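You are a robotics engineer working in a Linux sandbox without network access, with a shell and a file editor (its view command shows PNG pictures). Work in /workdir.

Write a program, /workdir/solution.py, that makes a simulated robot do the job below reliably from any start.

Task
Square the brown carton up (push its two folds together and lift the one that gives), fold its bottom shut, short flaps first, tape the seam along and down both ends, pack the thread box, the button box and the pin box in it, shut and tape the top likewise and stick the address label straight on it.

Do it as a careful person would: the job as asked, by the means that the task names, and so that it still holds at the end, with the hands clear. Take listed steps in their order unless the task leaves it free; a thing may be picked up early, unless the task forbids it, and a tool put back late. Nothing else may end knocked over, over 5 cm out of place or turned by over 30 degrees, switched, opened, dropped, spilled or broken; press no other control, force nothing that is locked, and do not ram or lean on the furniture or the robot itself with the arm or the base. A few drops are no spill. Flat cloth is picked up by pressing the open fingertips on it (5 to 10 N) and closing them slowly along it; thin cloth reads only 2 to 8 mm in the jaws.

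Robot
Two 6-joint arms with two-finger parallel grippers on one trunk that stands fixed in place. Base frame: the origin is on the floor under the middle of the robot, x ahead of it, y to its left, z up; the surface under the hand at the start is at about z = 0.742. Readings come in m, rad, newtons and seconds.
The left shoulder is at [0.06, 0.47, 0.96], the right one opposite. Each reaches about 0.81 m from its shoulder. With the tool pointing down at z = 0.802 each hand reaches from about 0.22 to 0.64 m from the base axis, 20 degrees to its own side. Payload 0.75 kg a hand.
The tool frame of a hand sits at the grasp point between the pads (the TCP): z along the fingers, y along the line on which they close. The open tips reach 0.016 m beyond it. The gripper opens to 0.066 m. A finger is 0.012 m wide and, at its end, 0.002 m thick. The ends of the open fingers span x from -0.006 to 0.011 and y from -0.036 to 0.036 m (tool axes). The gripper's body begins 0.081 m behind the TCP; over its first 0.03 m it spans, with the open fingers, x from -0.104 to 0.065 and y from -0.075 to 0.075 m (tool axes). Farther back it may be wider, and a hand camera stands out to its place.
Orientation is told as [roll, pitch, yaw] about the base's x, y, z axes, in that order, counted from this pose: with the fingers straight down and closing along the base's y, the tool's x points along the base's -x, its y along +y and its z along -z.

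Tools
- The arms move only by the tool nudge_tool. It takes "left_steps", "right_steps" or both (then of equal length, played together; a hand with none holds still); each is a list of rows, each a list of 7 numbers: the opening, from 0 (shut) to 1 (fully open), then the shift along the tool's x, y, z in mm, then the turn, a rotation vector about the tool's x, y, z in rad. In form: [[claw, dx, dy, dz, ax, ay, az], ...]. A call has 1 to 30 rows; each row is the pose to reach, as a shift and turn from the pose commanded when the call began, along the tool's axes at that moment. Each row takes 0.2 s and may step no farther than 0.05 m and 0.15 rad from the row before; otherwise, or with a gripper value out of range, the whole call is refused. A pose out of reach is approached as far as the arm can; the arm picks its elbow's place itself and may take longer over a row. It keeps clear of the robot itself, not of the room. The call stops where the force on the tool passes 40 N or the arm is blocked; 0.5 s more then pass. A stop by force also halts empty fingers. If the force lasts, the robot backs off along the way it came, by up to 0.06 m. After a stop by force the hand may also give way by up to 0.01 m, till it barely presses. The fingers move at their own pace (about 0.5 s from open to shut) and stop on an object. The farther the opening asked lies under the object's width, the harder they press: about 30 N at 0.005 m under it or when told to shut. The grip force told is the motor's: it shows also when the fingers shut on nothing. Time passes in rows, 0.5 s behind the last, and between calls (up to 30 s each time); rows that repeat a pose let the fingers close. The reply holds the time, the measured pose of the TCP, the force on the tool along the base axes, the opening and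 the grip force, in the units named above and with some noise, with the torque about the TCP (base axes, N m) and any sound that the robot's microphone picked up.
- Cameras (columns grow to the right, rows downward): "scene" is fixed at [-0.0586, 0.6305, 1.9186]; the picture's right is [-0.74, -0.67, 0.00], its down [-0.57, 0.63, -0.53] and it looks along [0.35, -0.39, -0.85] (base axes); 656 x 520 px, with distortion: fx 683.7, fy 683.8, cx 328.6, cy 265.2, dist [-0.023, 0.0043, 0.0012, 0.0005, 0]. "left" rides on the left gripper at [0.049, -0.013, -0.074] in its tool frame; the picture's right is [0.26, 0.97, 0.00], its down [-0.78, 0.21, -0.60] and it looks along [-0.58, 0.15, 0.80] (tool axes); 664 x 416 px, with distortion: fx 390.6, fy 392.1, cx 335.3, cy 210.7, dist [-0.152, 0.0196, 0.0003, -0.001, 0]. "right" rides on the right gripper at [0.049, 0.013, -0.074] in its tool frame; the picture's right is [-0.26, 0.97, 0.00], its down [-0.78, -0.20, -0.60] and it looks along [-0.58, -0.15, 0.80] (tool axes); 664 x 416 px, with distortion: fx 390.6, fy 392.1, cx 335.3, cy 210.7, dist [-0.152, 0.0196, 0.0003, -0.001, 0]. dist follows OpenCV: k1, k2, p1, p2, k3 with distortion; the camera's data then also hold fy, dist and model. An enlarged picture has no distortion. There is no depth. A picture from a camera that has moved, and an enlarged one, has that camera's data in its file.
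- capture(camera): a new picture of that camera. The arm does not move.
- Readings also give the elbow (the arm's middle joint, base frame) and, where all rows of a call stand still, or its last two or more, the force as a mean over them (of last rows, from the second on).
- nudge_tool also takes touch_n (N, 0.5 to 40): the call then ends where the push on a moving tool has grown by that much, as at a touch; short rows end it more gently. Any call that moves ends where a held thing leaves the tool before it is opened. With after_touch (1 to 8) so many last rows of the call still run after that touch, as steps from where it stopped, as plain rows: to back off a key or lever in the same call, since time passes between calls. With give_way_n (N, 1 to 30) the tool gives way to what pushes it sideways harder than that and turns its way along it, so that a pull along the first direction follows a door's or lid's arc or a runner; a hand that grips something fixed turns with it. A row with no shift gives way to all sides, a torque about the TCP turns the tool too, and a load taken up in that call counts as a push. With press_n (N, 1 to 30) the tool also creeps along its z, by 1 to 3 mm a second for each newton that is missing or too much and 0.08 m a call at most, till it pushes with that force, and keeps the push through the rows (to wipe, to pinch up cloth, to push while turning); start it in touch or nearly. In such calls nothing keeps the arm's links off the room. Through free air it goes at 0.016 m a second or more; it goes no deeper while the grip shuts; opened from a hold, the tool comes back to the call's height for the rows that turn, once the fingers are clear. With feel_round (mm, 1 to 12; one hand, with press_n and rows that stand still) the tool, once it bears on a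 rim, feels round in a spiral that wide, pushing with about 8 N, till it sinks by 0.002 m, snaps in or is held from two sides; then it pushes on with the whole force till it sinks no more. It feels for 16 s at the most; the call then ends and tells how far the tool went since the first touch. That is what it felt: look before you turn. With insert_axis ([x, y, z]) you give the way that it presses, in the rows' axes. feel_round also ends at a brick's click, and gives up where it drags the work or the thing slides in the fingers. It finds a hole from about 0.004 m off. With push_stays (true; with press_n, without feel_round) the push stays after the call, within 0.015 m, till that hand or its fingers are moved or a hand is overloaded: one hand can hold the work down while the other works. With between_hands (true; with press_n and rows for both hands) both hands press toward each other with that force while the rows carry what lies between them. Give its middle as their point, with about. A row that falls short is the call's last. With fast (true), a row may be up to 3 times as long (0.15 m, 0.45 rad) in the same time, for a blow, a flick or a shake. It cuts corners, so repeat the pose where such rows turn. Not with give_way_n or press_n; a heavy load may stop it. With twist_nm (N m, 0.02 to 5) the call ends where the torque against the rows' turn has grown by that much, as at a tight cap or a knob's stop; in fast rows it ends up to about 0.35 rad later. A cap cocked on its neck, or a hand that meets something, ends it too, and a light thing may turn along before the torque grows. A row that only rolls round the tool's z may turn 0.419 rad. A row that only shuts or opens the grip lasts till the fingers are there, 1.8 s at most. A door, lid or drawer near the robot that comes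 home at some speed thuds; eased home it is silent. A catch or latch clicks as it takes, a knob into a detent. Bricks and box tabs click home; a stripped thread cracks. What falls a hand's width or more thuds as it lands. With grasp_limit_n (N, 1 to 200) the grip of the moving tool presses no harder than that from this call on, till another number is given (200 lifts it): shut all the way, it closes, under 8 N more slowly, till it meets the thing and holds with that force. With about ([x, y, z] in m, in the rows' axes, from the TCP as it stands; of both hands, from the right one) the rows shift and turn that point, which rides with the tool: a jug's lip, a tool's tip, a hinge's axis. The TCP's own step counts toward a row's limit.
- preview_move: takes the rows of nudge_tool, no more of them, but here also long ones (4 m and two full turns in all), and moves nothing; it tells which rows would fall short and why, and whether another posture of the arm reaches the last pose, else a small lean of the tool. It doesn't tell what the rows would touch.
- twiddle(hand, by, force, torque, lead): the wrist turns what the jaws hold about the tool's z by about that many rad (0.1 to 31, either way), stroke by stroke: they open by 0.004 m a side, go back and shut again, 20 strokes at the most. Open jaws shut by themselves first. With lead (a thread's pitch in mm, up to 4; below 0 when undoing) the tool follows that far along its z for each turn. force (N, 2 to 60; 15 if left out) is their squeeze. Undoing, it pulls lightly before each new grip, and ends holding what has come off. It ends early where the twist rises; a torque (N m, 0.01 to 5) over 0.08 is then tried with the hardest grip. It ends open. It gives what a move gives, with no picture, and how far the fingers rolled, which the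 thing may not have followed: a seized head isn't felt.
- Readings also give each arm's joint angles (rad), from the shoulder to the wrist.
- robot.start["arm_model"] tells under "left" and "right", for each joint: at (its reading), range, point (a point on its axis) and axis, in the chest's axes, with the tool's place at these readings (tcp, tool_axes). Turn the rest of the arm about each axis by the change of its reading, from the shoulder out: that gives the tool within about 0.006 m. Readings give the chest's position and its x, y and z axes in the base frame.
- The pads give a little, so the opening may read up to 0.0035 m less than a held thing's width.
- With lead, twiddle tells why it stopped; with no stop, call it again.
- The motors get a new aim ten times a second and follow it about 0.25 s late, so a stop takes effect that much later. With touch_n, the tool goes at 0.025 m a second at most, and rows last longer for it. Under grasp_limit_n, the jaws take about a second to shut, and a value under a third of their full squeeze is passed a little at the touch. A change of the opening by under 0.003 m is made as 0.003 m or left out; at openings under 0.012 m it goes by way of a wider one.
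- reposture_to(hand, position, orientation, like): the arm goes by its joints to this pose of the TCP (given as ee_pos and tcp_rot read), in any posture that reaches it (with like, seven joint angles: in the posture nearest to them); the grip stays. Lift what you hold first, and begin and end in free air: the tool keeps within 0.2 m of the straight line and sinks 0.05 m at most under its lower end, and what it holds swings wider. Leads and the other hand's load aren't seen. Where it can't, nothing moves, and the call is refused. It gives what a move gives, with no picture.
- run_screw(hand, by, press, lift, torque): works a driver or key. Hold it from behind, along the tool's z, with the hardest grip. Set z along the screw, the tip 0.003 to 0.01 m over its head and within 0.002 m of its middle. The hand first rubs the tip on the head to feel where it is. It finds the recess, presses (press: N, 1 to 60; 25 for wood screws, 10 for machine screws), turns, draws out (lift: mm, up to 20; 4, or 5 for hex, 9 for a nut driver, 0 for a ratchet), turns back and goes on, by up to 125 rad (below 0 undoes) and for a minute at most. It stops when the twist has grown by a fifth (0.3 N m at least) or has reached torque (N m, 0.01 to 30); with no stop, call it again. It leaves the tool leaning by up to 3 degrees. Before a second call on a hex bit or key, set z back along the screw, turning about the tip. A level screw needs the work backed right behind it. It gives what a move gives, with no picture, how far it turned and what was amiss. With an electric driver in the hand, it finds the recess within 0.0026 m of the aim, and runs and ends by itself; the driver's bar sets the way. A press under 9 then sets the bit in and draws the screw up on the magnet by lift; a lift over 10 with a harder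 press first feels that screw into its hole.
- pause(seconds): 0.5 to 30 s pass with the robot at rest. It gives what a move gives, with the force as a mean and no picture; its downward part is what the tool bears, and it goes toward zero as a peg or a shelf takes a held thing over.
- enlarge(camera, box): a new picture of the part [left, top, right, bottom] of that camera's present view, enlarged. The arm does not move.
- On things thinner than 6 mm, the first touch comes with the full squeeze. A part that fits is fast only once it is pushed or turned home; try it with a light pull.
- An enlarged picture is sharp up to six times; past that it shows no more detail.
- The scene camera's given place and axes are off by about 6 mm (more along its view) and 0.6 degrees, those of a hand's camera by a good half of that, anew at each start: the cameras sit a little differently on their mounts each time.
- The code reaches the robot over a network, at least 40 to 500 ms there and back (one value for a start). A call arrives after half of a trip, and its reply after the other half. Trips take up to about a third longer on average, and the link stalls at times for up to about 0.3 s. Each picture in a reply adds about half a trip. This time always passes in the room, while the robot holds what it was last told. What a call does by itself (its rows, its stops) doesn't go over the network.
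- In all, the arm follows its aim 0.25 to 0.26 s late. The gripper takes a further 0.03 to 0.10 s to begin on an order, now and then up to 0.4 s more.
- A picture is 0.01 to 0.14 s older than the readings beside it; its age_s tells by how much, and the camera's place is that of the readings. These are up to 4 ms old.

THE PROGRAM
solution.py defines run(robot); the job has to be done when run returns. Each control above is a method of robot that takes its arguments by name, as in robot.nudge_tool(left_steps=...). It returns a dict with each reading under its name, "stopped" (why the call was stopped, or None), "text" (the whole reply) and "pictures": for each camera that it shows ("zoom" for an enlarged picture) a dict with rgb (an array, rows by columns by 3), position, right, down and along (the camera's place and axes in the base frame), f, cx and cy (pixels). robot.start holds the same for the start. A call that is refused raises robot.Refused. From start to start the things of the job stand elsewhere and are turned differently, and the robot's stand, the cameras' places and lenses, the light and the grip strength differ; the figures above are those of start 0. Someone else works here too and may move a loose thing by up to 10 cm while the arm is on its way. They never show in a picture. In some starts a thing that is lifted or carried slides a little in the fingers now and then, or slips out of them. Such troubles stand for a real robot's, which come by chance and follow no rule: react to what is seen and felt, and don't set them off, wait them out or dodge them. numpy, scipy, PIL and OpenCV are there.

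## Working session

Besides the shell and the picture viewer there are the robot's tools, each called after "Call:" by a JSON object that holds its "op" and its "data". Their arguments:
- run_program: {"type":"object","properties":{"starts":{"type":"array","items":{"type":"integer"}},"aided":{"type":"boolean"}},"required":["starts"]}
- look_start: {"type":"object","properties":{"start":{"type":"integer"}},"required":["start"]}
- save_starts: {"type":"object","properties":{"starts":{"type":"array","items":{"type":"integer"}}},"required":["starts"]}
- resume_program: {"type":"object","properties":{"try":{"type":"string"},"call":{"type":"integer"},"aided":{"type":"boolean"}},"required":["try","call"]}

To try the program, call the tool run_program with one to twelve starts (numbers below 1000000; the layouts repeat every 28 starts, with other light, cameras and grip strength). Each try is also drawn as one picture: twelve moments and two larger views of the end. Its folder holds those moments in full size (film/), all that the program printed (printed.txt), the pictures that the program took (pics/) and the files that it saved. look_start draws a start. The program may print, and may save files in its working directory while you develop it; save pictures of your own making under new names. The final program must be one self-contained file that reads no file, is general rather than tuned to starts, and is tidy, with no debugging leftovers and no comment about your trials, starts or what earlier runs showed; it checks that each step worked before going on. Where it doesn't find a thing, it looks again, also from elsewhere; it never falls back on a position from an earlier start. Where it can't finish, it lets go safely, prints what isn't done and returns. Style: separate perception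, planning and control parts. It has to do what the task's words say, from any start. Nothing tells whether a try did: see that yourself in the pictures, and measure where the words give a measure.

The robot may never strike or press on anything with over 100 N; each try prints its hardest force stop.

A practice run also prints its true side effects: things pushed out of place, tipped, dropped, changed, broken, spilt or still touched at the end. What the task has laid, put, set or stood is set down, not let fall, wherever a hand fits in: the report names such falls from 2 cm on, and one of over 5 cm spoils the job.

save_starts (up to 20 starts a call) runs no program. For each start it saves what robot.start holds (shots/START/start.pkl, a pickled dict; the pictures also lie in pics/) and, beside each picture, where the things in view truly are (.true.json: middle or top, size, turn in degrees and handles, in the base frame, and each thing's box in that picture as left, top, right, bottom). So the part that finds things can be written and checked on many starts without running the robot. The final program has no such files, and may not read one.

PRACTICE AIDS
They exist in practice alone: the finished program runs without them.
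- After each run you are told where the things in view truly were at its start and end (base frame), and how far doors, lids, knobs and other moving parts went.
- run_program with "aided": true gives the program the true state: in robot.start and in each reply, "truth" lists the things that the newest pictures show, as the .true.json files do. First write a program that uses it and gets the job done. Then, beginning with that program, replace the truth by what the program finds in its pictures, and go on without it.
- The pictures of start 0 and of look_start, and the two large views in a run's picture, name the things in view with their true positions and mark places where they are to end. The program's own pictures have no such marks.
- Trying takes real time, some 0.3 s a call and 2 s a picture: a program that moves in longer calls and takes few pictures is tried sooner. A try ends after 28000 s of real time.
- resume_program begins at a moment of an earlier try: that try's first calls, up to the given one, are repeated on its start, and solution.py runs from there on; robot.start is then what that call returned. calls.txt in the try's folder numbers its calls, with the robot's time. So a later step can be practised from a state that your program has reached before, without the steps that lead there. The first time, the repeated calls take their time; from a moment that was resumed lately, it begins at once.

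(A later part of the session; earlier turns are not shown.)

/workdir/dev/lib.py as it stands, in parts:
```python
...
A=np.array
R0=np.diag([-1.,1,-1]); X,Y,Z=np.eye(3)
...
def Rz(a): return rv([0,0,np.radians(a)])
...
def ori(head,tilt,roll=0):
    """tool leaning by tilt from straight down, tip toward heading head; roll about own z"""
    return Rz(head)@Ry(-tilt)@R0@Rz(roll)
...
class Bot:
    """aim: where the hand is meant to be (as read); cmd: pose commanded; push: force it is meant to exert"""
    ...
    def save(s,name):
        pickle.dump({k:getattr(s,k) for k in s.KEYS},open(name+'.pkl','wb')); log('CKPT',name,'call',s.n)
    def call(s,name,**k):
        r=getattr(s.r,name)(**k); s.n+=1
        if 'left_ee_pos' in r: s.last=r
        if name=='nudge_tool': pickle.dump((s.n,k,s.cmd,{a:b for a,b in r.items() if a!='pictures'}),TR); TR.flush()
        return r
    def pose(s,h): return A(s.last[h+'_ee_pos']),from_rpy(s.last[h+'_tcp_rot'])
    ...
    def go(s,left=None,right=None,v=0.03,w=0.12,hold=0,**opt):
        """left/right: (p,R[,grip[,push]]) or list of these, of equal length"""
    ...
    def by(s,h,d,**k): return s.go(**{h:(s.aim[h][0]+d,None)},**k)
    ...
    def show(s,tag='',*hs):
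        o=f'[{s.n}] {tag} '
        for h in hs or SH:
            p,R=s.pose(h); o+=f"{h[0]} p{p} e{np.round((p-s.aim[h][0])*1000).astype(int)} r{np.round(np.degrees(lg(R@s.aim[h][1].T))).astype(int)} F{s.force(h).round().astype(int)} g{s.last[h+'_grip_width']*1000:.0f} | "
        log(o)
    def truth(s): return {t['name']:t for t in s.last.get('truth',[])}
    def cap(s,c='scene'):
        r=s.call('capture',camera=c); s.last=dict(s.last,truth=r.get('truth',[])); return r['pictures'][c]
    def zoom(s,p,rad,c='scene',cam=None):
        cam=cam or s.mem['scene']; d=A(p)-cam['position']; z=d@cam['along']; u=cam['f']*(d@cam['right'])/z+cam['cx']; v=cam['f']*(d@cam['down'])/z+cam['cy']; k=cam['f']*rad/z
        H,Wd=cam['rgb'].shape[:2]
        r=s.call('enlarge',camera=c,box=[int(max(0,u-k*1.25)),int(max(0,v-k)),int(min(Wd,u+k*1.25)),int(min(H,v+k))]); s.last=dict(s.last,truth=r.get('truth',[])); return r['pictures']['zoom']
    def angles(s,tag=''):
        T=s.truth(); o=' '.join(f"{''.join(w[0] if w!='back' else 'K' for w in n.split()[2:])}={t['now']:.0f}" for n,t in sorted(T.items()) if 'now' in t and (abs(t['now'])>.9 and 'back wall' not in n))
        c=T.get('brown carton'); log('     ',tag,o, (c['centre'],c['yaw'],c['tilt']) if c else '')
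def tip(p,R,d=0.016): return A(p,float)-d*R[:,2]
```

```bash
cd /workdir; dev/L; dev/V 3 .6 'right|left|zoom' 12
```

```text
/workdir/runs/017_start15
===== 24 14 0.001
       lw=2 ([0.463, 0.07, 0.744], -90.0, 0)
[8] settled l p[0.464  0.1862 0.7743] e[1 0 2] r[-1  0  0] F[ 4 -3 -6] g0 | r p[ 0.4633 -0.186   0.773 ] e[ 0  0 -1] r[0 0 0] F[1 0 4] g0 | 
      feel left [0.4649 0.1864 0.7592] 7.6 [-8.6  5.4 13.6]
[16] hover l p[0.4644 0.1872 0.7591] e[-1  1  0] r[0 0 1] F[ 1 -1 -7] g0 | 
      feel right [ 0.4621 -0.1849  0.7564] 3.9 [-8.8 -6.1 13.9]
[24] hover r p[ 0.4612 -0.1853  0.7562] e[-1  0 -1] r[0 0 0] F[ 7  3 -6] g0 | 
[28] step l p[0.4655 0.1869 0.7616] e[1 1 2] r[0 0 0] F[ 1 -1 -4] g0 | r p[ 0.4627 -0.1808  0.7578] e[ 1 -1  0] r[0 0 0] F[-9 -5  3] g0 | 
[29] step l p[0.4655 0.1869 0.7617] e[1 1 3] r[0 0 0] F[ 2 -1 -5] g0 | r p[ 0.4645 -0.1771  0.7584] e[ 2 -2  1] r[0 0 0] F[-9 -6  3] g0 | 
[30] step l p[0.4656 0.1869 0.7619] e[1 1 3] r[0 0 0] F[ 3 -2 -4] g0 | r p[ 0.4646 -0.1717  0.7579] e[ 3 -2  1] r[0 0 0] F[-9 -6  3] g0 | 
[31] step l p[0.4665 0.1878 0.762 ] e[2 1 3] r[0 0 0] F[ 1 -1 -4] g0 | r p[ 0.4658 -0.1696  0.7582] e[ 4 -5  1] r[0 0 0] F[-9 -8  3] g0 | 
[32] step l p[0.4676 0.1898 0.762 ] e[3 3 3] r[0 0 1] F[ 2  0 -4] g0 | r p[ 0.4677 -0.1676  0.7581] e[ 6 -8  1] r[-1  0 -1] F[-10  -9   4] g0 | 
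       lw=2 ([0.465, 0.082, 0.744], -90.0, 0)
[35] F8 z0 l p[0.4674 0.1908 0.762 ] e[3 4 3] r[0 0 1] F[-2  9 -3] g0 | r p[ 0.4681 -0.1667  0.7579] e[0 1 0] r[ 0 -1  1] F[ -3 -10   0] g0 | 
       lw=2 rw=2 ([0.465, 0.083, 0.744], -90.0, 0)
[36] F14 z0 l p[0.4673 0.1905 0.7623] e[2 4 3] r[0 0 0] F[-1 14  0] g0 | r p[ 0.4676 -0.1672  0.7577] e[0 0 0] r[0 0 1] F[ -2 -15   1] g0 | 
       lw=2 rw=2 ([0.465, 0.083, 0.744], -90.0, 0)
[37] F14 z0.008 l p[0.4673 0.19   0.7626] e[2 4 3] r[0 0 0] F[-1 15  0] g0 | r p[ 0.4652 -0.1674  0.7616] e[-3  0 -4] r[0 0 1] F[  1 -12  -8] g0 | 
       lw=2 rw=2 ([0.464, 0.082, 0.745], -90.0, 1)
[38] F22 z0.008 l p[0.4665 0.1905 0.7628] e[2 4 4] r[0 0 0] F[ 6 20 -1] g0 | r p[ 0.4668 -0.1674  0.7634] e[-1  0 -3] r[0 0 1] F[  6 -17  -6] g0 | 
       lw=2 rw=2 ([0.464, 0.083, 0.746], -90.0, 1)
[39] F22 z0.02 l p[0.4665 0.1904 0.7629] e[2 4 4] r[0 0 0] F[ 5 20 -1] g0 | r p[ 0.4665 -0.1667  0.7746] e[-1  1 -4] r[0 0 1] F[  3 -19  -8] g0 | 
       lw=2 rw=2 ([0.464, 0.083, 0.749], -90.0, 3)
   ! 40 ['stopped in row 2 (left hand): the arm was blocked; the commanded pose is now the measured one']
[40] F28 z0.03 l p[0.4666 0.1902 0.7627] e[0 0 0] r[0 0 0] F[-2  1  0] g0 | r p[ 0.4663 -0.1658  0.7844] e[0 0 0] r[0 0 0] F[-5 -2  3] g0 | 
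       lw=2 rw=2 ([0.464, 0.082, 0.744], -90.0, 0)
===== 24 24 0.005
       lw=2 rw=2 ([0.464, 0.08, 0.744], -91.0, 0)
[49] settled l p[0.465  0.1952 0.7728] e[-1 -1  0] r[ 0  0 -1] F[ 3  0 -6] g0 | r p[ 0.4576 -0.1772  0.7725] e[-2  1  0] r[0 0 1] F[-3  1  6] g0 | 
      feel left [0.4672 0.1959 0.759 ] 4.4 [-11.6   7.9  11.1]
[56] hover l p[0.4687 0.1959 0.7613] e[2 0 2] r[0 0 0] F[-3  1 -3] g0 | 
      feel right [ 0.4596 -0.1699  0.7569] 5.3 [-4.2  0.7  9.1]
[64] hover r p[ 0.4596 -0.1714  0.7587] e[ 0 -2 -3] r[0 1 0] F[ 0  0 -7] g0 | 
[68] step l p[0.4694 0.1953 0.7631] e[ 2 -1  4] r[0 0 0] F[ 2 -1 -3] g0 | r p[ 0.4605 -0.1654  0.7642] e[1 0 2] r[ 0 -1  0] F[-7 -5  3] g0 | 
[69] step l p[0.4701 0.1957 0.7631] e[3 0 4] r[0 0 0] F[ 2 -1 -3] g0 | r p[ 0.4613 -0.1615  0.7631] e[ 2 -2  1] r[0 0 0] F[-9 -5  2] g0 | 
[70] step l p[0.4711 0.1974 0.7631] e[4 2 4] r[0 0 0] F[ 2  0 -4] g0 | r p[ 0.4623 -0.1596  0.7621] e[ 2 -5  0] r[0 0 0] F[-9 -7  3] g0 | 
[71] step l p[0.4722 0.1991 0.7632] e[5 3 4] r[0 0 0] F[ 2  2 -3] g0 | r p[ 0.4651 -0.1579  0.7619] e[ 5 -8  0] r[ 0  0 -1] F[-9 -8  5] g0 | 
       lw=2 rw=2 ([0.468, 0.092, 0.744], -90.0, 0)
[74] F8 z0 l p[0.4725 0.1992 0.7633] e[5 3 4] r[0 0 0] F[ 0 10 -2] g0 | r p[ 0.4639 -0.1576  0.7626] e[-1  0  1] r[ 0 -1  1] F[ -6 -10   4] g0 | 
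       lw=2 rw=2 ([0.468, 0.092, 0.745], -91.0, 0)
[75] F14 z0 l p[0.4735 0.1993 0.7635] e[6 3 4] r[ 0 -1  0] F[-1 16  0] g0 | r p[ 0.464  -0.1578  0.7624] e[-1  0  0] r[ 0 -1  2] F[ -5 -17   4] g0 | 
       lw=2 rw=2 ([0.469, 0.092, 0.745], -91.0, 0)
[76] F14 z0.008 l p[0.4732 0.1988 0.7636] e[6 3 5] r[ 0 -1  0] F[-1 17  1] g0 | r p[ 0.4626 -0.1579  0.7651] e[-3  0 -5] r[0 0 1] F[  2 -12  -8] g0 | 
       lw=3 rw=3 ([0.468, 0.091, 0.744], -91.0, 0)
[77] F22 z0.008 l p[0.4731 0.1989 0.7636] e[6 3 5] r[ 0 -1  0] F[ 5 20 -2] g0 | r p[ 0.4631 -0.1582  0.7657] e[-2  0 -4] r[0 0 1] F[  6 -17  -9] g0 | 
       lw=4 rw=4 ([0.468, 0.091, 0.744], -91.0, 0)
   ! 78 ['stopped in row 1 (left hand): the arm was blocked; the commanded pose is now the measured one']
[78] F22 z0.02 l p[0.4731 0.1988 0.7633] e[0 0 0] r[0 0 0] F[-1  0  0] g0 | r p[ 0.463  -0.1578  0.7667] e[0 0 0] r[0 0 0] F[-1 -1  1] g0 | 
       lw=4 rw=4 ([0.468, 0.091, 0.744], -91.0, 0)
   ! 79 ['stopped in row 8 (left hand): the arm was blocked; the commanded pose is now the measured one']
[79] F28 z0.03 l p[0.4723 0.1981 0.7618] e[0 0 0] r[0 0 0] F[-4  2  0] g0 | r p[ 0.4675 -0.1562  0.7984] e[0 0 0] r[0 0 0] F[ 0 -1  3] g0 | 
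       lw=7 rw=7 ([0.469, 0.09, 0.75], -90.0, 4)
CKPT open call 80
```

View /workdir/view/a.png

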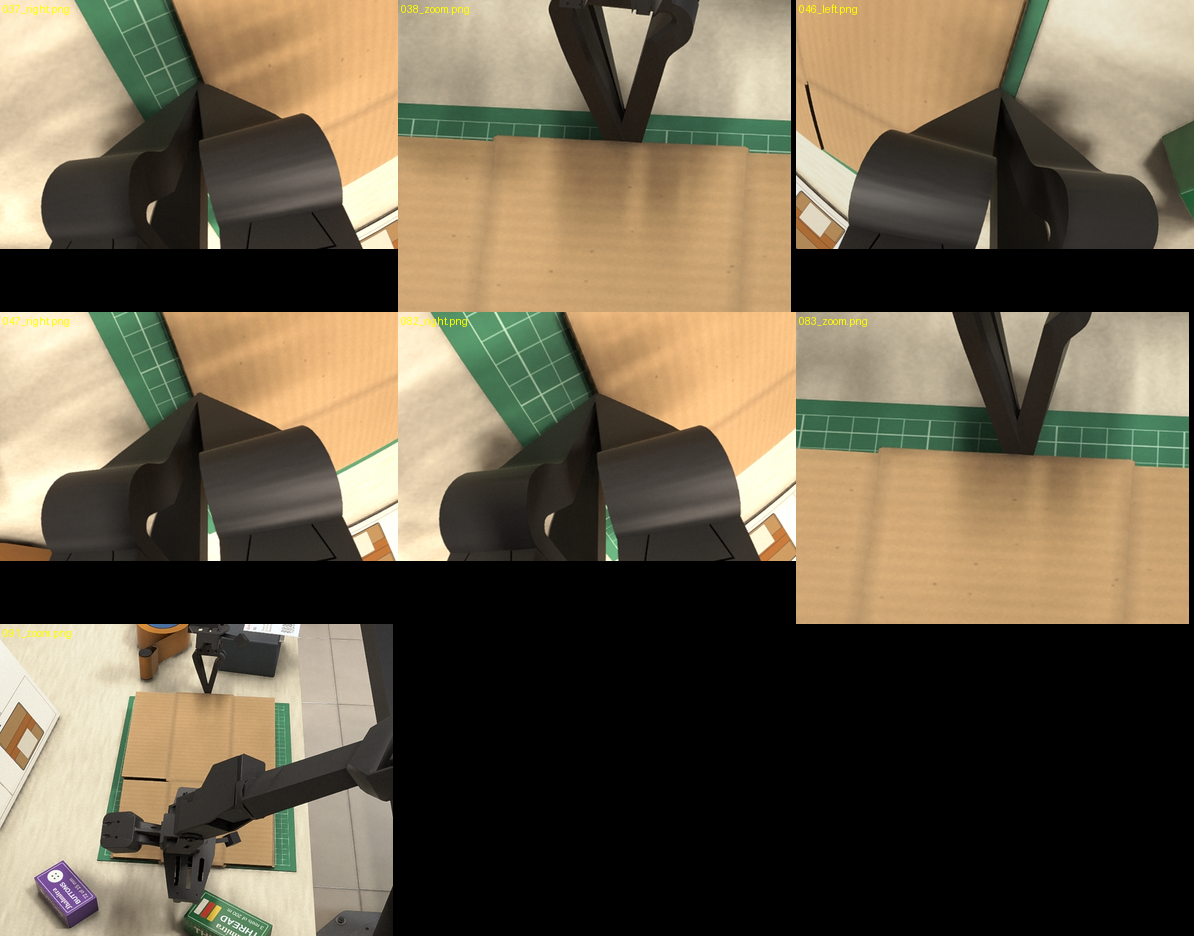

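```bash
cd /workdir
cat > solution.py <<'E'
import sys; sys.path.insert(0,'/workdir/dev')
from lib import *
def run(robot):
    b=Bot(robot,'/workdir/runs/017_start15/open.pkl'); u=-Y
    PL=b.pose('left')[0]; PR=b.pose('right')[0]; c=b.truth() or None
    b.cap(); 
    def arc(t): t=np.radians(t); return .14*(np.cos(t)*u+np.sin(t)*Z)
    O=PR-.2*np.sin(np.radians(3.5))*Z-arc(10.7)
    for t,F in ((16,8),(22,6),(30,5),(40,4),(50,3),(60,2),(70,2),(80,1),(90,1),(100,1)):
        b.go(left=(PL,None,0,F*u-2*Z),right=(O+arc(t)-Z*min(.015,max(0,t-30)*.0004),None,0,-F*u),v=.01); b.show(f't{t}'); b.angles()
    b.zoom([.47,.06,.8],.25); b.save('sq')
    b.by('right',.03*u); b.show('rel'); b.angles(); b.call('pause',seconds=3); b.angles(); b.by('right',.05*u); b.angles(); b.by('right',.03*u); b.angles();b.call('pause',seconds=10); b.angles(); b.zoom([.47,.06,.8],.25)
E
```

```text
(no output)
```

Call:
{"op": "resume_program", "data": {"try": "017_start15", "call": 80, "aided": true}}

```text
start 15: the program ran to its end; ended at 93 s after 18 calls; force stops 0; side effects: pc carton right is still touched; pc carton back is still touched; pc carton left is still touched; picture: runs/018_start15/film.png
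truly, at the start (base frame, m): brown carton middle [0.463, 0.07, 0.744], turned -90.0 degrees; thread box middle [0.415, 0.301, 0.757], turned -29.0 degrees; brown carton inside top [0.421, 0.07, 0.815], turned -90.0 degrees; button box middle [0.637, 0.262, 0.756], turned -46.0 degrees; pin box middle [0.379, 0.451, 0.753], turned -121.0 degrees; address label middle [0.354, -0.325, 0.815], turned -98.0 degrees; brown carton back bottom flap middle [0.378, -0.07, 0.753], turned to 0.0 degrees (shut 90.0, open 0.0); brown carton left bottom flap middle [0.383, 0.1, 0.75], turned to 0.0 degrees (shut 90.0, open 0.0); brown carton front bottom flap middle [0.379, 0.07, 0.744], turned to 0.0 degrees (shut 90.0, open 0.0); brown carton back wall middle [0.462, -0.07, 0.753], turned to 178.0 degrees (shut 90.0, open 0.0); brown carton left wall middle [0.463, 0.1, 0.75], turned to 2.0 degrees (shut 90.0, open 0.0); brown carton left top flap middle [0.543, 0.099, 0.75], turned to 0.0 degrees (shut 90.0, open 0.0); brown carton back top flap middle [0.546, -0.071, 0.753], turned to 0.0 degrees (shut 90.0, open 0.0); brown carton front top flap middle [0.547, 0.069, 0.744], turned to 0.0 degrees (shut 90.0, open 0.0); label feeder middle [0.386, -0.329, 0.777], turned -98.0 degrees
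truly, at the end (base frame, m): brown carton middle [0.469, 0.086, 0.748], turned -92.0 degrees; thread box middle [0.415, 0.301, 0.757], turned -29.0 degrees; brown carton inside top [0.428, 0.09, 0.82], turned -92.0 degrees; button box middle [0.637, 0.262, 0.756], turned -46.0 degrees; pin box middle [0.379, 0.451, 0.753], turned -121.0 degrees; address label middle [0.354, -0.325, 0.815], turned -98.0 degrees; brown carton left wall middle [0.472, 0.149, 0.806], turned to 53.8 degrees (shut 90.0, open 0.0); brown carton right wall middle [0.466, -0.054, 0.81], turned to 53.8 degrees (shut 90.0, open 0.0); brown carton left bottom flap middle [0.392, 0.151, 0.806], turned to 0.0 degrees (shut 90.0, open 0.0); brown carton left top flap middle [0.551, 0.146, 0.805], turned to 0.0 degrees (shut 90.0, open 0.0); brown carton back wall middle [0.468, 0.008, 0.867], turned to 126.2 degrees (shut 90.0, open 0.0); brown carton right bottom flap middle [0.386, -0.052, 0.81], turned to -0.1 degrees (shut 90.0, open 0.0); brown carton back bottom flap middle [0.384, 0.01, 0.868], turned to 0.1 degrees (shut 90.0, open 0.0); brown carton front bottom flap middle [0.386, 0.089, 0.749], turned to 0.1 degrees (shut 90.0, open 0.0); brown carton back top flap middle [0.552, 0.005, 0.866], turned to 0.1 degrees (shut 90.0, open 0.0); brown carton front top flap middle [0.553, 0.084, 0.747], turned to 0.0 degrees (shut 90.0, open 0.0)
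truly, parts that move: brown carton back bottom flap turns from 90 (shut) to 0 (open) degrees: 0 at the start, 0 to 0.1 on the way, 0.1 at the end; brown carton left bottom flap turns from 90 (shut) to 0 (open) degrees: 0 at the start, 0 to 0 on the way, 0 at the end; brown carton front bottom flap turns from 90 (shut) to 0 (open) degrees: 0 at the start, 0 to 0.1 on the way, 0.1 at the end; brown carton back wall turns from 90 (shut) to 0 (open) degrees: 178 at the start, 106.4 to 178 on the way, 126.2 at the end; brown carton left wall turns from 90 (shut) to 0 (open) degrees: 2 at the start, 2 to 73.6 on the way, 53.8 at the end; brown carton left top flap turns from 90 (shut) to 0 (open) degrees: 0 at the start, 0 to 0 on the way, 0 at the end; brown carton back top flap turns from 90 (shut) to 0 (open) degrees: 0 at the start, 0 to 0.1 on the way, 0.1 at the end; brown carton front top flap turns from 90 (shut) to 0 (open) degrees: 0 at the start, 0 to 0 on the way, 0 at the end
```

```bash
cd /workdir; dev/L; dev/V 2 .8 'zoom' 2
```

```text
/workdir/runs/018_start15
[82] t16 l p[0.4725 0.1981 0.7622] e[0 0 0] r[0 0 0] F[7 5 0] g0 | r p[ 0.4676 -0.1557  0.7986] e[ 0 -2  0] r[0 0 0] F[ -5 -12   1] g0 | 
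       lw=9 ([0.469, 0.091, 0.75], -90.0, 3)
[83] t22 l p[0.4727 0.1988 0.7622] e[1 1 0] r[0 0 0] F[-4  8  0] g0 | r p[ 0.4694 -0.1536  0.8096] e[ 2 -5 -3] r[0 0 0] F[ 1 -7 -6] g0 | 
       lw=10 ([0.47, 0.091, 0.752], -90.0, 5)
[84] t30 l p[0.4742 0.2014 0.7624] e[2 4 1] r[0 0 0] F[-3  8  0] g0 | r p[ 0.4711 -0.1482  0.8264] e[ 3 -8 -4] r[0 0 0] F[ 0 -8 -7] g0 | 
       lw=10 ([0.471, 0.094, 0.758], -90.0, 8)
[85] t40 l p[0.4774 0.2062 0.7621] e[5 8 0] r[1 0 1] F[-2  9 -3] g0 | r p[ 0.4747 -0.1397  0.8443] e[  7 -14  -2] r[ 0  0 -1] F[ 1 -8 -6] g0 | 
       lw=10 ([0.475, 0.1, 0.763], -90.0, 11)
[86] t50 l p[0.4799 0.2099 0.7623] e[ 8 12  1] r[1 0 1] F[ 0  7 -3] g0 | r p[ 0.4764 -0.1211  0.8589] e[  9 -12   0] r[ 0 -1 -1] F[ -9 -13   2] g0 | 
       lw=32 ([0.477, 0.101, 0.753], -90.0, 5)
[87] t60 l p[0.4765 0.2036 0.7625] e[4 6 1] r[0 0 0] F[ 3  4 -3] g0 | r p[ 0.473  -0.0963  0.8722] e[ 5 -7  3] r[ 0  0 -1] F[-10 -12   5] g0 | 
       lw=56 ([0.473, 0.094, 0.744], -90.0, 0)
[88] t70 l p[0.4767 0.2039 0.7626] e[5 6 1] r[0 0 0] F[ 3  4 -3] g0 | r p[ 0.474  -0.0727  0.8851] e[ 6 -6  9] r[ 0 -1 -1] F[ -9 -13   7] g0 | 
       lw=67 ([0.474, 0.094, 0.744], -90.0, 0)
[89] t80 l p[0.4795 0.2077 0.7627] e[ 7 10  1] r[0 0 1] F[ 7  2 -3] g0 | r p[ 0.4793 -0.0563  0.8898] e[ 12 -13   7] r[ 0 -1 -1] F[-12 -16   6] g0 | 
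       lw=73 ([0.478, 0.097, 0.745], -89.0, 1)
[90] t90 l p[0.4855 0.2176 0.7627] e[13 20  1] r[0 0 3] F[ 4  9 -3] g0 | r p[ 0.4929 -0.0462  0.8898] e[ 25 -27   5] r[-1 -1 -3] F[-13 -23   6] g0 | 
       lw=73 ([0.488, 0.107, 0.745], -88.0, 0)
[91] t100 l p[0.4917 0.2286 0.7627] e[20 31  1] r[0 0 5] F[ 6 12 -3] g0 | r p[ 0.5084 -0.0356  0.8896] e[ 41 -41   7] r[-1 -1 -4] F[-14 -27   6] g0 | 
       lw=74 ([0.498, 0.118, 0.744], -86.0, 0)
CKPT sq call 92
[93] rel l p[0.4868 0.2208 0.7627] e[15 23  1] r[0 0 3] F[ 4  8 -3] g0 | r p[ 0.4907 -0.0433  0.8896] e[ 23 -19   7] r[ 0 -2 -2] F[14  3  4] g0 | 
       lw=73 ([0.488, 0.11, 0.744], -89.0, 0)
       lw=73 ([0.487, 0.109, 0.744], -89.0, 0)
       lw=66 ([0.473, 0.094, 0.744], -91.0, 0)
       lw=54 ([0.47, 0.087, 0.747], -91.0, 2)
       lw=54 ([0.469, 0.086, 0.748], -92.0, 2)
```

View /workdir/view/a.png

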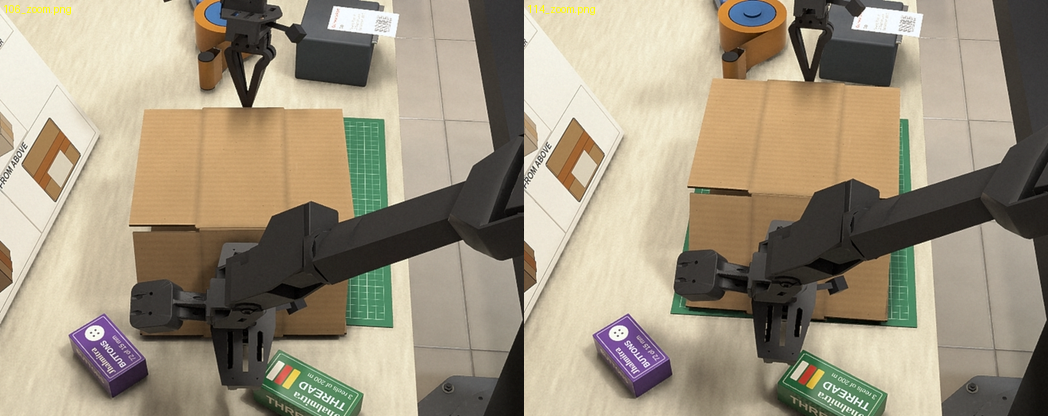

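```bash
cd /workdir; cat >> dev/lib.py <<'E'
def tube(b):
    """truth: A corner on the table, u, v, wall angle"""
    b.cap(); T=b.truth(); c=T['brown carton']; u=Rz(c['yaw'])[:,0]; C=A(c['centre']); C[2]=.7454
    th=T['brown carton left wall']['now'] if 'brown carton left wall' in T else 180-T['brown carton back wall']['now']
    return C-.1*u,u,np.cross(Z,u),th,c['yaw']
def wall(u,t): t=np.radians(t); return np.cos(t)*u+np.sin(t)*Z
E
cat > solution.py <<'E'
import sys; sys.path.insert(0,'/workdir/dev')
from lib import *
def run(robot):
    b=Bot(robot,'/workdir/runs/018_start15/sq.pkl'); u=-Y
    pl=b.pose('left')[0]; pr=b.pose('right')[0]
    b.go(left=([.474,.2,.763],None,0,0*Z),right=([.47,-.085,.885],None,0,0*Z),v=.01)
    b.go(right=[([.47,-.14,.87],None),([.47,-.2,.86],None),([.47,-.2,.93],None)],v=.015); b.cap(); b.angles('released')
    b.call('pause',seconds=5); b.angles('5s')
    for top in (95,110,125,140):
        a,u,v,th,yaw=tube(b); R=ori(yaw+180,48,90); g=.55
        def P(t,push): return tip(a+.2*u+.14*wall(u,t)+R[:,2]*(g*.033/np.tan(np.radians(t/2))-.006+push),R)
        b.go(right=(P(th,-.06),R,g)); b.go(right=(P(th,-.005),R,g),v=.015); b.show('fork'); b.angles()
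        if th<70:
            for t in np.arange(th+8,72,8): b.go(right=(P(t,.003),R),v=.01); b.show(f't{t}'); b.angles(); th=t
            b.zoom([.47,.06,.8],.25)
            b.go(left=[(pl+[0,.01,.04],None),([.4,.4,.98],R0)])
        for t in np.r_[np.arange(th+10,top,10),top]: b.go(right=(P(t,.003),R,g,-4*Z),v=.01); b.show(f't{t}','right'); b.angles()
        b.go(right=[(P(t,0),R,g,0*Z) for t in np.arange(top-10,top-41,-10)]+[(P(top-40,-.07),R)],v=.015); b.angles('released'); b.call('pause',seconds=5); b.angles('5s')
        b.save(f'top{top}')
        if tube(b)[3]>84: break
    b.zoom([.47,.06,.8],.25)
E
python3 dev/fake.py
```

```text
Traceback (most recent call last):
  File "/workdir/dev/fake.py", line 34, in <module>
    runpy.run_path('/workdir/solution.py')['run'](Robot(int(sys.argv[1]) if len(sys.argv)>1 else 15)); print('dry run ok')
    ~~~~~~~~~~~~~~~~~~~~~~~~~~~~~~~~~~~~~~~~~~~~~^^^^^^^^^^^^^^^^^^^^^^^^^^^^^^^^^^^^^^^^^^^^^^^^^^^^
  File "/workdir/solution.py", line 12, in run
    b.go(right=(P(th,-.06),R,g)); b.go(right=(P(th,-.005),R,g),v=.015); b.show('fork'); b.angles()
    ~~~~^^^^^^^^^^^^^^^^^^^^^^^^
  File "/workdir/dev/lib.py", line 103, in go
    if q2 is None or (q2<LO).any() or (q2>HI).any(): raise RuntimeError(f'{h} unreachable row {i}/{len(path[h])} {p} {q2}')
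                                                     ^^^^^^^^^^^^^^^^^^^^^^^^^^^^^^^^^^^^^^^^^^^^^^^^^^^^^^^^^^^^^^^^^^^^^^
RuntimeError: right unreachable row 11/37 [0.4677 0.0406 0.6639] [0.7839 1.3468 0.6903 0.5596 0.7678 0.436 ]
```

Call:
{"op": "resume_program", "data": {"try": "018_start15", "call": 92, "aided": true}}

```text
start 15: the program crashed; ended at 141 s after 40 calls; force stops 0; side effects: none; picture: runs/019_start15/film.png
truly, at the start (base frame, m): brown carton middle [0.463, 0.07, 0.744], turned -90.0 degrees; thread box middle [0.415, 0.301, 0.757], turned -29.0 degrees; brown carton inside top [0.421, 0.07, 0.815], turned -90.0 degrees; button box middle [0.637, 0.262, 0.756], turned -46.0 degrees; pin box middle [0.379, 0.451, 0.753], turned -121.0 degrees; address label middle [0.354, -0.325, 0.815], turned -98.0 degrees; brown carton back bottom flap middle [0.378, -0.07, 0.753], turned to 0.0 degrees (shut 90.0, open 0.0); brown carton left bottom flap middle [0.383, 0.1, 0.75], turned to 0.0 degrees (shut 90.0, open 0.0); brown carton front bottom flap middle [0.379, 0.07, 0.744], turned to 0.0 degrees (shut 90.0, open 0.0); brown carton back wall middle [0.462, -0.07, 0.753], turned to 178.0 degrees (shut 90.0, open 0.0); brown carton left wall middle [0.463, 0.1, 0.75], turned to 2.0 degrees (shut 90.0, open 0.0); brown carton left top flap middle [0.543, 0.099, 0.75], turned to 0.0 degrees (shut 90.0, open 0.0); brown carton back top flap middle [0.546, -0.071, 0.753], turned to 0.0 degrees (shut 90.0, open 0.0); brown carton front top flap middle [0.547, 0.069, 0.744], turned to 0.0 degrees (shut 90.0, open 0.0); label feeder middle [0.386, -0.329, 0.777], turned -98.0 degrees
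truly, at the end (base frame, m): brown carton middle [0.479, 0.274, 0.743], turned -90.0 degrees; thread box middle [0.406, 0.402, 0.757], turned 1.0 degrees; brown carton inside top [0.437, 0.275, 0.815], turned -90.0 degrees; button box middle [0.647, 0.27, 0.756], turned -61.0 degrees; pin box middle [0.377, 0.469, 0.753], turned -124.0 degrees; address label middle [0.354, -0.325, 0.815], turned -98.0 degrees; brown carton right wall middle [0.479, 0.109, 0.773], turned to 23.6 degrees (shut 90.0, open 0.0); brown carton back wall middle [0.479, 0.146, 0.804], turned to 156.4 degrees (shut 90.0, open 0.0); brown carton right bottom flap middle [0.399, 0.109, 0.773], turned to -0.2 degrees (shut 90.0, open 0.0); brown carton right top flap middle [0.559, 0.109, 0.773], turned to -0.1 degrees (shut 90.0, open 0.0); brown carton back bottom flap middle [0.395, 0.146, 0.804], turned to 0.1 degrees (shut 90.0, open 0.0); brown carton back top flap middle [0.563, 0.146, 0.804], turned to 0.1 degrees (shut 90.0, open 0.0); brown carton left bottom flap middle [0.399, 0.311, 0.774], turned to 0.1 degrees (shut 90.0, open 0.0); brown carton left wall middle [0.479, 0.311, 0.774], turned to 23.6 degrees (shut 90.0, open 0.0); brown carton front bottom flap middle [0.395, 0.274, 0.743], turned to 0.1 degrees (shut 90.0, open 0.0); brown carton front top flap middle [0.563, 0.274, 0.743], turned to 0.0 degrees (shut 90.0, open 0.0)
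truly, parts that move: brown carton back bottom flap turns from 90 (shut) to 0 (open) degrees: 0 at the start, 0 to 0.1 on the way, 0.1 at the end; brown carton left bottom flap turns from 90 (shut) to 0 (open) degrees: 0 at the start, 0 to 0.1 on the way, 0.1 at the end; brown carton front bottom flap turns from 90 (shut) to 0 (open) degrees: 0 at the start, 0 to 0.1 on the way, 0.1 at the end; brown carton back wall turns from 90 (shut) to 0 (open) degrees: 178 at the start, 106.4 to 178 on the way, 156.4 at the end; brown carton left wall turns from 90 (shut) to 0 (open) degrees: 2 at the start, 2 to 73.6 on the way, 23.6 at the end; brown carton left top flap turns from 90 (shut) to 0 (open) degrees: 0 at the start, 0 to 0 on the way, 0 at the end; brown carton back top flap turns from 90 (shut) to 0 (open) degrees: 0 at the start, 0 to 0.1 on the way, 0.1 at the end; brown carton front top flap turns from 90 (shut) to 0 (open) degrees: 0 at the start, 0 to 0 on the way, 0 at the end
Traceback (most recent call last):
  File "solution.py", line 12, in run
    b.go(right=(P(th,-.06),R,g)); b.go(right=(P(th,-.005),R,g),v=.015); b.show('fork'); b.angles()
                                  ~~~~^^^^^^^^^^^^^^^^^^^^^^^^^^^^^^^^
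  File "/workdir/dev/lib.py", line 103, in go
    if q2 is None or (q2<LO).any() or (q2>HI).any(): raise RuntimeError(f'{h} unreachable row {i}/{len(path[h])} {p} {q2}')
                                                     ^^^^^^^^^^^^^^^^^^^^^^^^^^^^^^^^^^^^^^^^^^^^^^^^^^^^^^^^^^^^^^^^^^^^^^
RuntimeError: right unreachable row 3/4 [0.479  0.0902 0.7614] [0.7765 1.2645 0.6406 0.8548 0.7792 0.2872]
```

```bash
cd /workdir; dev/L 170; dev/V 2 .8 'zoom' 2
```

```text
/workdir/runs/019_start15
      released lw=29 rw=29 ([0.474, 0.092, 0.744], -91.0, 0)
      5s lw=29 rw=29 ([0.474, 0.092, 0.744], -91.0, 0)
[99] fork l p[0.4799 0.2035 0.7675] e[6 3 4] r[0 0 0] F[ 2  2 -2] g0 | r p[ 0.4772 -0.1079  0.7869] e[ 7 -9  1] r[ 0 -1  0] F[-9 -9  6] g37 | 
       lw=17 rw=17 ([0.478, 0.1, 0.744], -90.0, 0)
[100] t37.4 l p[0.4802 0.204  0.7681] e[6 4 5] r[0 0 0] F[ 2  3 -1] g0 | r p[ 0.4753 -0.1002  0.8057] e[ 5 -7 -2] r[ 0  0 -1] F[ 1 -3 -7] g37 | 
       lw=25 rw=25 ([0.477, 0.101, 0.744], -90.0, 0)
[101] t45.4 l p[0.4806 0.2042 0.7685] e[7 4 5] r[0 0 0] F[ 1  1 -1] g0 | r p[ 0.4722 -0.0915  0.8259] e[ 1 -3 -3] r[0 0 0] F[ 2 -2 -7] g36 | 
       lw=33 rw=33 ([0.477, 0.1, 0.745], -91.0, 1)
   ! 102 ['stopped in row 1 (right hand): the held thing left the tool; the commanded pose is now the measured one']
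[102] t53.4 l p[0.4809 0.2041 0.7689] e[0 0 0] r[0 0 0] F[-4  2  0] g0 | r p[ 0.471  -0.0885  0.8319] e[0 0 0] r[0 0 0] F[-3 -2  0] g36 | 
       lw=34 rw=34 ([0.477, 0.1, 0.746], -91.0, 1)
[103] t61.4 l p[0.4818 0.2058 0.7686] e[1 2 0] r[0 0 0] F[-3  2  0] g0 | r p[ 0.4745 -0.0712  0.8642] e[ 3 -5  4] r[0 0 0] F[ 2 -1 -6] g36 | 
       lw=36 rw=36 ([0.478, 0.102, 0.757], -91.0, 9)
[104] t69.4 l p[0.4828 0.2077 0.7687] e[2 4 0] r[0 0 0] F[-4  4  1] g0 | r p[ 0.4788 -0.0616  0.8766] e[  7 -10   5] r[ 0 -1  0] F[-6 -6 -1] g37 | 
       lw=37 rw=37 ([0.48, 0.104, 0.761], -90.0, 11)
[107] t79.4 r p[ 0.4711 -0.0327  0.883 ] e[-1 -1  2] r[0 0 0] F[-10  -8   2] g36 | 
       lw=36 rw=36 ([0.478, 0.133, 0.764], -92.0, 13)
[108] t89.4 r p[ 0.4711 -0.0121  0.8853] e[-1 -2 -1] r[0 0 0] F[-10  -9   2] g36 | 
       lw=36 rw=36 ([0.48, 0.153, 0.765], -93.0, 13)
[109] t95.0 r p[0.471  0.0008 0.8865] e[-1 -2  0] r[0 0 0] F[-10  -9   1] g36 | 
       lw=36 rw=36 ([0.481, 0.165, 0.766], -93.0, 14)
      released lw=26 rw=26 ([0.481, 0.154, 0.744], -93.0, 0)
      5s lw=26 rw=26 ([0.481, 0.154, 0.744], -93.0, 0)
CKPT top95 call 111
[115] fork l p[0.402  0.4012 0.982 ] e[2 1 2] r[0 0 0] F[ 3  0 -2] g0 | r p[ 0.475  -0.0332  0.7835] e[ 4  1 10] r[ 1 -1  0] F[-8 -8  6] g36 | 
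       lw=16 rw=16 ([0.483, 0.176, 0.744], -93.0, 0)
[116] t34.4 l p[0.402  0.4012 0.9821] e[2 1 2] r[0 0 0] F[ 3  0 -2] g0 | r p[ 0.4723 -0.0297  0.8015] e[1 2 4] r[0 0 0] F[11  7 -9] g36 | 
       lw=23 rw=23 ([0.483, 0.176, 0.744], -93.0, 0)
[117] t42.4 l p[0.402  0.4012 0.9824] e[2 1 2] r[0 0 0] F[ 2 -1 -2] g0 | r p[ 0.4735 -0.0269  0.8251] e[2 2 4] r[0 0 0] F[ 4  4 -7] g36 | 
       lw=29 rw=29 ([0.483, 0.176, 0.744], -93.0, 1)
[118] t50.4 l p[0.402  0.4012 0.9825] e[2 1 3] r[0 0 0] F[ 2  0 -2] g0 | r p[ 0.4719 -0.0212  0.8435] e[ 0 -1  3] r[0 0 0] F[ 2  2 -7] g36 | 
       lw=31 rw=31 ([0.483, 0.176, 0.749], -93.0, 4)
[119] t58.4 l p[0.4021 0.4012 0.9826] e[2 1 3] r[0 0 0] F[ 3 -1 -3] g0 | r p[ 0.4721 -0.0097  0.8593] e[ 0 -1  4] r[0 0 0] F[ 1  2 -8] g36 | 
       lw=32 rw=32 ([0.483, 0.182, 0.754], -93.0, 7)
[120] t66.4 l p[0.4021 0.4012 0.9827] e[2 1 3] r[0 0 0] F[ 3 -1 -2] g0 | r p[0.4734 0.0042 0.874 ] e[0 0 6] r[0 0 0] F[-11  -9   2] g36 | 
       lw=33 rw=33 ([0.483, 0.192, 0.759], -93.0, 10)
[123] t76.4 r p[0.4735 0.0228 0.8798] e[-1 -1  1] r[0 0 0] F[-11  -9   1] g36 | 
       lw=33 rw=33 ([0.483, 0.207, 0.761], -93.0, 11)
[124] t86.4 r p[0.4747 0.0442 0.8845] e[-1 -1  0] r[-1  0  0] F[-12 -11   1] g36 | 
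       lw=33 rw=33 ([0.482, 0.227, 0.763], -93.0, 12)
[125] t96.4 r p[0.4743 0.0665 0.8875] e[-2 -1  1] r[-1  0  0] F[-13 -12   1] g36 | 
       lw=33 rw=33 ([0.481, 0.248, 0.764], -93.0, 13)
[126] t106.4 r p[0.4794 0.0867 0.8843] e[ 2 -3  1] r[-1  0  0] F[-14 -15   1] g36 | 
       lw=34 rw=34 ([0.481, 0.269, 0.763], -91.0, 12)
[127] t110.0 r p[0.4809 0.0939 0.8827] e[ 3 -3  2] r[-1  0  0] F[-15 -14   1] g36 | 
       lw=34 rw=34 ([0.48, 0.275, 0.763], -90.0, 12)
      released lw=24 rw=24 ([0.479, 0.274, 0.743], -90.0, 1)
      5s lw=24 rw=24 ([0.479, 0.274, 0.743], -90.0, 1)
CKPT top110 call 129
```

View /workdir/view/a.png

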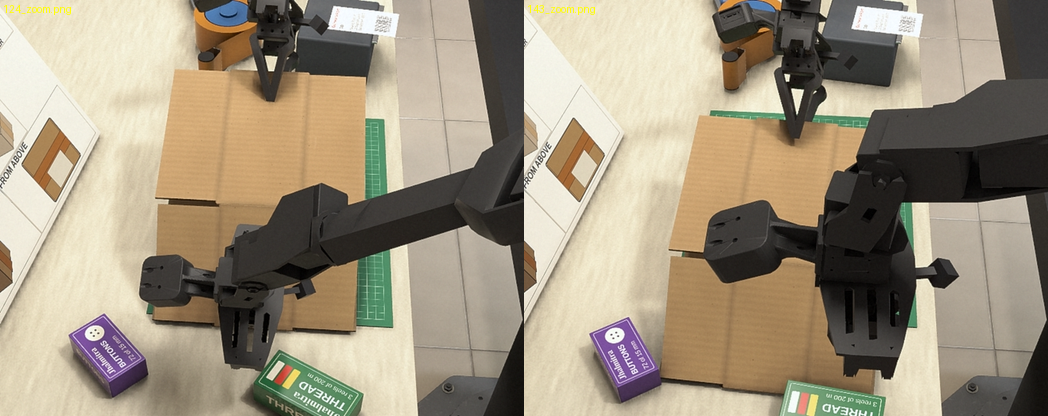

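```bash
cd /workdir; cat > solution.py <<'E'
import sys; sys.path.insert(0,'/workdir/dev')
from lib import *
def run(robot):
    b=Bot(robot,'/workdir/runs/017_start15/open.pkl'); u=-Y
    PL=b.pose('left')[0]; PR=b.pose('right')[0]
    def arc(t): return .14*wall(u,t)
    O=PR-.2*np.sin(np.radians(3.5))*Z-arc(10.7)
    for t,F in ((16,12),(22,12),(30,10),(40,9),(50,7),(60,6),(68,5)):
        b.go(left=(PL,None,0,F*u-2*Z),right=(O+arc(t),None,0,-F*u-Z*F*.2),v=.01); b.show(f't{t}'); b.cap(); b.angles()
    a,u,v,th,yaw=tube(b); O=b.pose('right')[0]-arc(th)
    b.go(right=(O+arc(th),None,0,-4*u-8*Z)); b.show('press'); b.angles()
    b.go(left=[(PL+[0,.01,.0],None,0,0*Z),(PL+[0,.03,.05],None),([.4,.4,.98],R0)]); b.show('left off'); b.angles()
    for top in (100,120,135,150):
        for t in np.r_[np.arange(th+10,top,10),top]: b.go(right=(O+arc(t),None,0,-3*u*(t<110)-7*Z),v=.01); b.show(f't{t}','right'); b.angles()
        th=top
    b.zoom([.47,.1,.8],.25); b.save('over')
    for t in np.arange(140,80,-10): b.go(right=(O+arc(t)*1.03,None,0,0*Z),v=.01); b.show(f't{t}','right'); b.angles()
    b.by('right',.05*(Z+u)); b.angles('released'); b.call('pause',seconds=10); b.angles('10s'); b.save('rest');  b.zoom([.47,.1,.8],.25)
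E
```

```text
(no output)
```

Call:
{"op": "resume_program", "data": {"try": "017_start15", "call": 80, "aided": true}}

```text
start 15: the program crashed; ended at 83 s after 22 calls; force stops 0; side effects: none; picture: runs/020_start15/film.png
truly, at the start (base frame, m): brown carton middle [0.463, 0.07, 0.744], turned -90.0 degrees; thread box middle [0.415, 0.301, 0.757], turned -29.0 degrees; brown carton inside top [0.421, 0.07, 0.815], turned -90.0 degrees; button box middle [0.637, 0.262, 0.756], turned -46.0 degrees; pin box middle [0.379, 0.451, 0.753], turned -121.0 degrees; address label middle [0.354, -0.325, 0.815], turned -98.0 degrees; brown carton back bottom flap middle [0.378, -0.07, 0.753], turned to 0.0 degrees (shut 90.0, open 0.0); brown carton left bottom flap middle [0.383, 0.1, 0.75], turned to 0.0 degrees (shut 90.0, open 0.0); brown carton front bottom flap middle [0.379, 0.07, 0.744], turned to 0.0 degrees (shut 90.0, open 0.0); brown carton back wall middle [0.462, -0.07, 0.753], turned to 178.0 degrees (shut 90.0, open 0.0); brown carton left wall middle [0.463, 0.1, 0.75], turned to 2.0 degrees (shut 90.0, open 0.0); brown carton left top flap middle [0.543, 0.099, 0.75], turned to 0.0 degrees (shut 90.0, open 0.0); brown carton back top flap middle [0.546, -0.071, 0.753], turned to 0.0 degrees (shut 90.0, open 0.0); brown carton front top flap middle [0.547, 0.069, 0.744], turned to 0.0 degrees (shut 90.0, open 0.0); label feeder middle [0.386, -0.329, 0.777], turned -98.0 degrees
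truly, at the end (base frame, m): brown carton middle [0.448, 0.146, 0.744], turned -93.0 degrees; thread box middle [0.415, 0.302, 0.757], turned -29.0 degrees; button box middle [0.637, 0.262, 0.756], turned -46.0 degrees; pin box middle [0.379, 0.451, 0.753], turned -121.0 degrees; address label middle [0.354, -0.325, 0.815], turned -98.0 degrees; brown carton back wall middle [0.441, 0.02, 0.807], turned to 154.8 degrees (shut 90.0, open 0.0); brown carton back top flap middle [0.525, 0.016, 0.807], turned to 0.1 degrees (shut 90.0, open 0.0); brown carton back bottom flap middle [0.357, 0.025, 0.807], turned to 0.1 degrees (shut 90.0, open 0.0); brown carton left wall middle [0.45, 0.184, 0.777], turned to 25.2 degrees (shut 90.0, open 0.0); brown carton front top flap middle [0.531, 0.142, 0.744], turned to 1.1 degrees (shut 90.0, open 0.0); brown carton left top flap middle [0.529, 0.18, 0.777], turned to 0.1 degrees (shut 90.0, open 0.0); brown carton front bottom flap middle [0.364, 0.151, 0.744], turned to 0.7 degrees (shut 90.0, open 0.0); brown carton left bottom flap middle [0.37, 0.188, 0.777], turned to 0.1 degrees (shut 90.0, open 0.0); carton leaflet middle [0.849, 0.067, 0.873], turned -98.0 degrees; label feeder middle [0.386, -0.329, 0.777], turned -98.0 degrees; blue tape gun middle [0.583, -0.398, 0.769], turned 109.0 degrees
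truly, parts that move: brown carton back bottom flap turns from 90 (shut) to 0 (open) degrees: 0 at the start, 0 to 0.1 on the way, 0.1 at the end; brown carton left bottom flap turns from 90 (shut) to 0 (open) degrees: 0 at the start, 0 to 0.1 on the way, 0.1 at the end; brown carton front bottom flap turns from 90 (shut) to 0 (open) degrees: 0 at the start, 0 to 0.7 on the way, 0.7 at the end; brown carton back wall turns from 90 (shut) to 0 (open) degrees: 178 at the start, 106.4 to 178 on the way, 154.8 at the end; brown carton left wall turns from 90 (shut) to 0 (open) degrees: 2 at the start, 2 to 73.6 on the way, 25.2 at the end; brown carton left top flap turns from 90 (shut) to 0 (open) degrees: 0 at the start, 0 to 0.1 on the way, 0.1 at the end; brown carton back top flap turns from 90 (shut) to 0 (open) degrees: 0 at the start, 0 to 0.1 on the way, 0.1 at the end; brown carton front top flap turns from 90 (shut) to 0 (open) degrees: 0 at the start, 0 to 1.1 on the way, 1.1 at the end
Traceback (most recent call last):
  File "solution.py", line 14, in run
    for t in np.r_[np.arange(th+10,top,10),top]: b.go(right=(O+arc(t),None,0,-3*u*(t<110)-7*Z),v=.01); b.show(f't{t}','right'); b.angles()
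                                                 ~~~~^^^^^^^^^^^^^^^^^^^^^^^^^^^^^^^^^^^^^^^^^^^^^^^^
  File "/workdir/dev/lib.py", line 103, in go
    if q2 is None or (q2<LO).any() or (q2>HI).any(): raise RuntimeError(f'{h} unreachable row {i}/{len(path[h])} {p} {q2}')
                                                     ^^^^^^^^^^^^^^^^^^^^^^^^^^^^^^^^^^^^^^^^^^^^^^^^^^^^^^^^^^^^^^^^^^^^^^
RuntimeError: right unreachable row 2/3 [0.465  0.0609 0.8633] None
```

```bash
cd /workdir; dev/L 170; dev/V 2 .8 'zoom' 2
```

```text
/workdir/runs/020_start15
[81] t16 l p[0.472  0.1982 0.7621] e[0 0 0] r[0 0 0] F[ 1 10  0] g0 | r p[ 0.4656 -0.1534  0.799 ] e[-2  0  0] r[0 0 1] F[ -9 -17   2] g0 | 
       lw=17 rw=17 ([0.468, 0.09, 0.744], -90.0, 0)
[83] t22 l p[0.472  0.1982 0.7622] e[0 0 0] r[0 0 0] F[ 2 11  0] g0 | r p[ 0.4659 -0.1501  0.8086] e[-2 -1 -4] r[0 0 0] F[  0 -12  -5] g0 | 
       lw=22 rw=22 ([0.468, 0.09, 0.744], -90.0, 0)
[85] t30 l p[0.4718 0.1982 0.7623] e[0 0 1] r[0 0 0] F[-2 11 -4] g0 | r p[ 0.4671 -0.1405  0.8291] e[-1  0 -1] r[0 0 0] F[ -1 -10  -4] g0 | 
       lw=31 rw=31 ([0.468, 0.09, 0.744], -90.0, 0)
[87] t40 l p[0.472  0.1978 0.7626] e[0 0 1] r[0 0 0] F[-3 10 -2] g0 | r p[ 0.4647 -0.1229  0.8536] e[-3  3  4] r[0 0 1] F[ 2 -7 -3] g0 | 
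       lw=44 rw=44 ([0.468, 0.088, 0.744], -91.0, 0)
[89] t50 l p[0.4707 0.1958 0.7631] e[-2 -2  1] r[ 0  0 -1] F[-5  7 -2] g0 | r p[ 0.4637 -0.1013  0.8739] e[-4  8  7] r[ 1 -1  1] F[ -7 -10   2] g0 | 
       lw=57 rw=57 ([0.466, 0.086, 0.745], -91.0, 1)
[91] t60 l p[0.4705 0.1952 0.7633] e[-2 -3  2] r[ 0  0 -1] F[ 0  6 -3] g0 | r p[ 0.4635 -0.084   0.8838] e[-4  5  3] r[0 0 0] F[ -9 -11   3] g0 | 
       lw=66 rw=66 ([0.466, 0.085, 0.745], -91.0, 1)
[93] t68 l p[0.4707 0.1941 0.7634] e[-2 -4  2] r[0 0 0] F[-2  5 -2] g0 | r p[ 0.4627 -0.0686  0.8904] e[-5  3  1] r[0 0 0] F[-11 -14   2] g0 | 
       lw=74 rw=74 ([0.465, 0.084, 0.745], -91.0, 1)
[96] press l p[0.4709 0.1939 0.7637] e[-1 -4  2] r[0 0 0] F[-1  4 -3] g0 | r p[ 0.4625 -0.0695  0.89  ] e[ 0 -1  0] r[0 0 0] F[11  4  4] g0 | 
       lw=73 rw=73 ([0.465, 0.084, 0.745], -91.0, 1)
[97] left off l p[0.4009 0.4008 0.9809] e[1 1 1] r[0 0 0] F[ 1 -1 -6] g0 | r p[ 0.4514 -0.0615  0.8873] e[-11   7  -3] r[-1  0  1] F[6 5 1] g0 | 
       ftf=1 lw=25 rw=25 ([0.448, 0.146, 0.744], -93.0, 0)
[98] t83.6 r p[ 0.4538 -0.0395  0.8874] e[-9  5 -8] r[-1  0  1] F[-11 -10   0] g0 | 
       ftf=1 lw=25 rw=25 ([0.448, 0.146, 0.744], -93.0, 0)
[99] t93.6 r p[ 0.4541 -0.0152  0.8875] e[-9  5 -8] r[-1  0  1] F[-11 -11   0] g0 | 
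       ftf=1 lw=25 rw=25 ([0.448, 0.146, 0.744], -93.0, 0)
[100] t100.0 r p[0.4533 0.0009 0.8857] e[-11   6  -8] r[-1  0  1] F[-13 -12   0] g0 | 
       ftf=1 lw=25 rw=25 ([0.448, 0.146, 0.744], -93.0, 0)
[101] t110 r p[0.4618 0.0173 0.8789] e[-2 -1 -9] r[-1  0  0] F[-15 -14   0] g0 | 
       ftf=1 lw=25 rw=25 ([0.448, 0.146, 0.744], -93.0, 0)
[102] t120 r p[0.4637 0.0383 0.8693] e[-1 -3 -8] r[-1  0  0] F[-15 -16  -1] g0 | 
       ftf=1 lw=25 rw=25 ([0.448, 0.146, 0.744], -93.0, 0)
```

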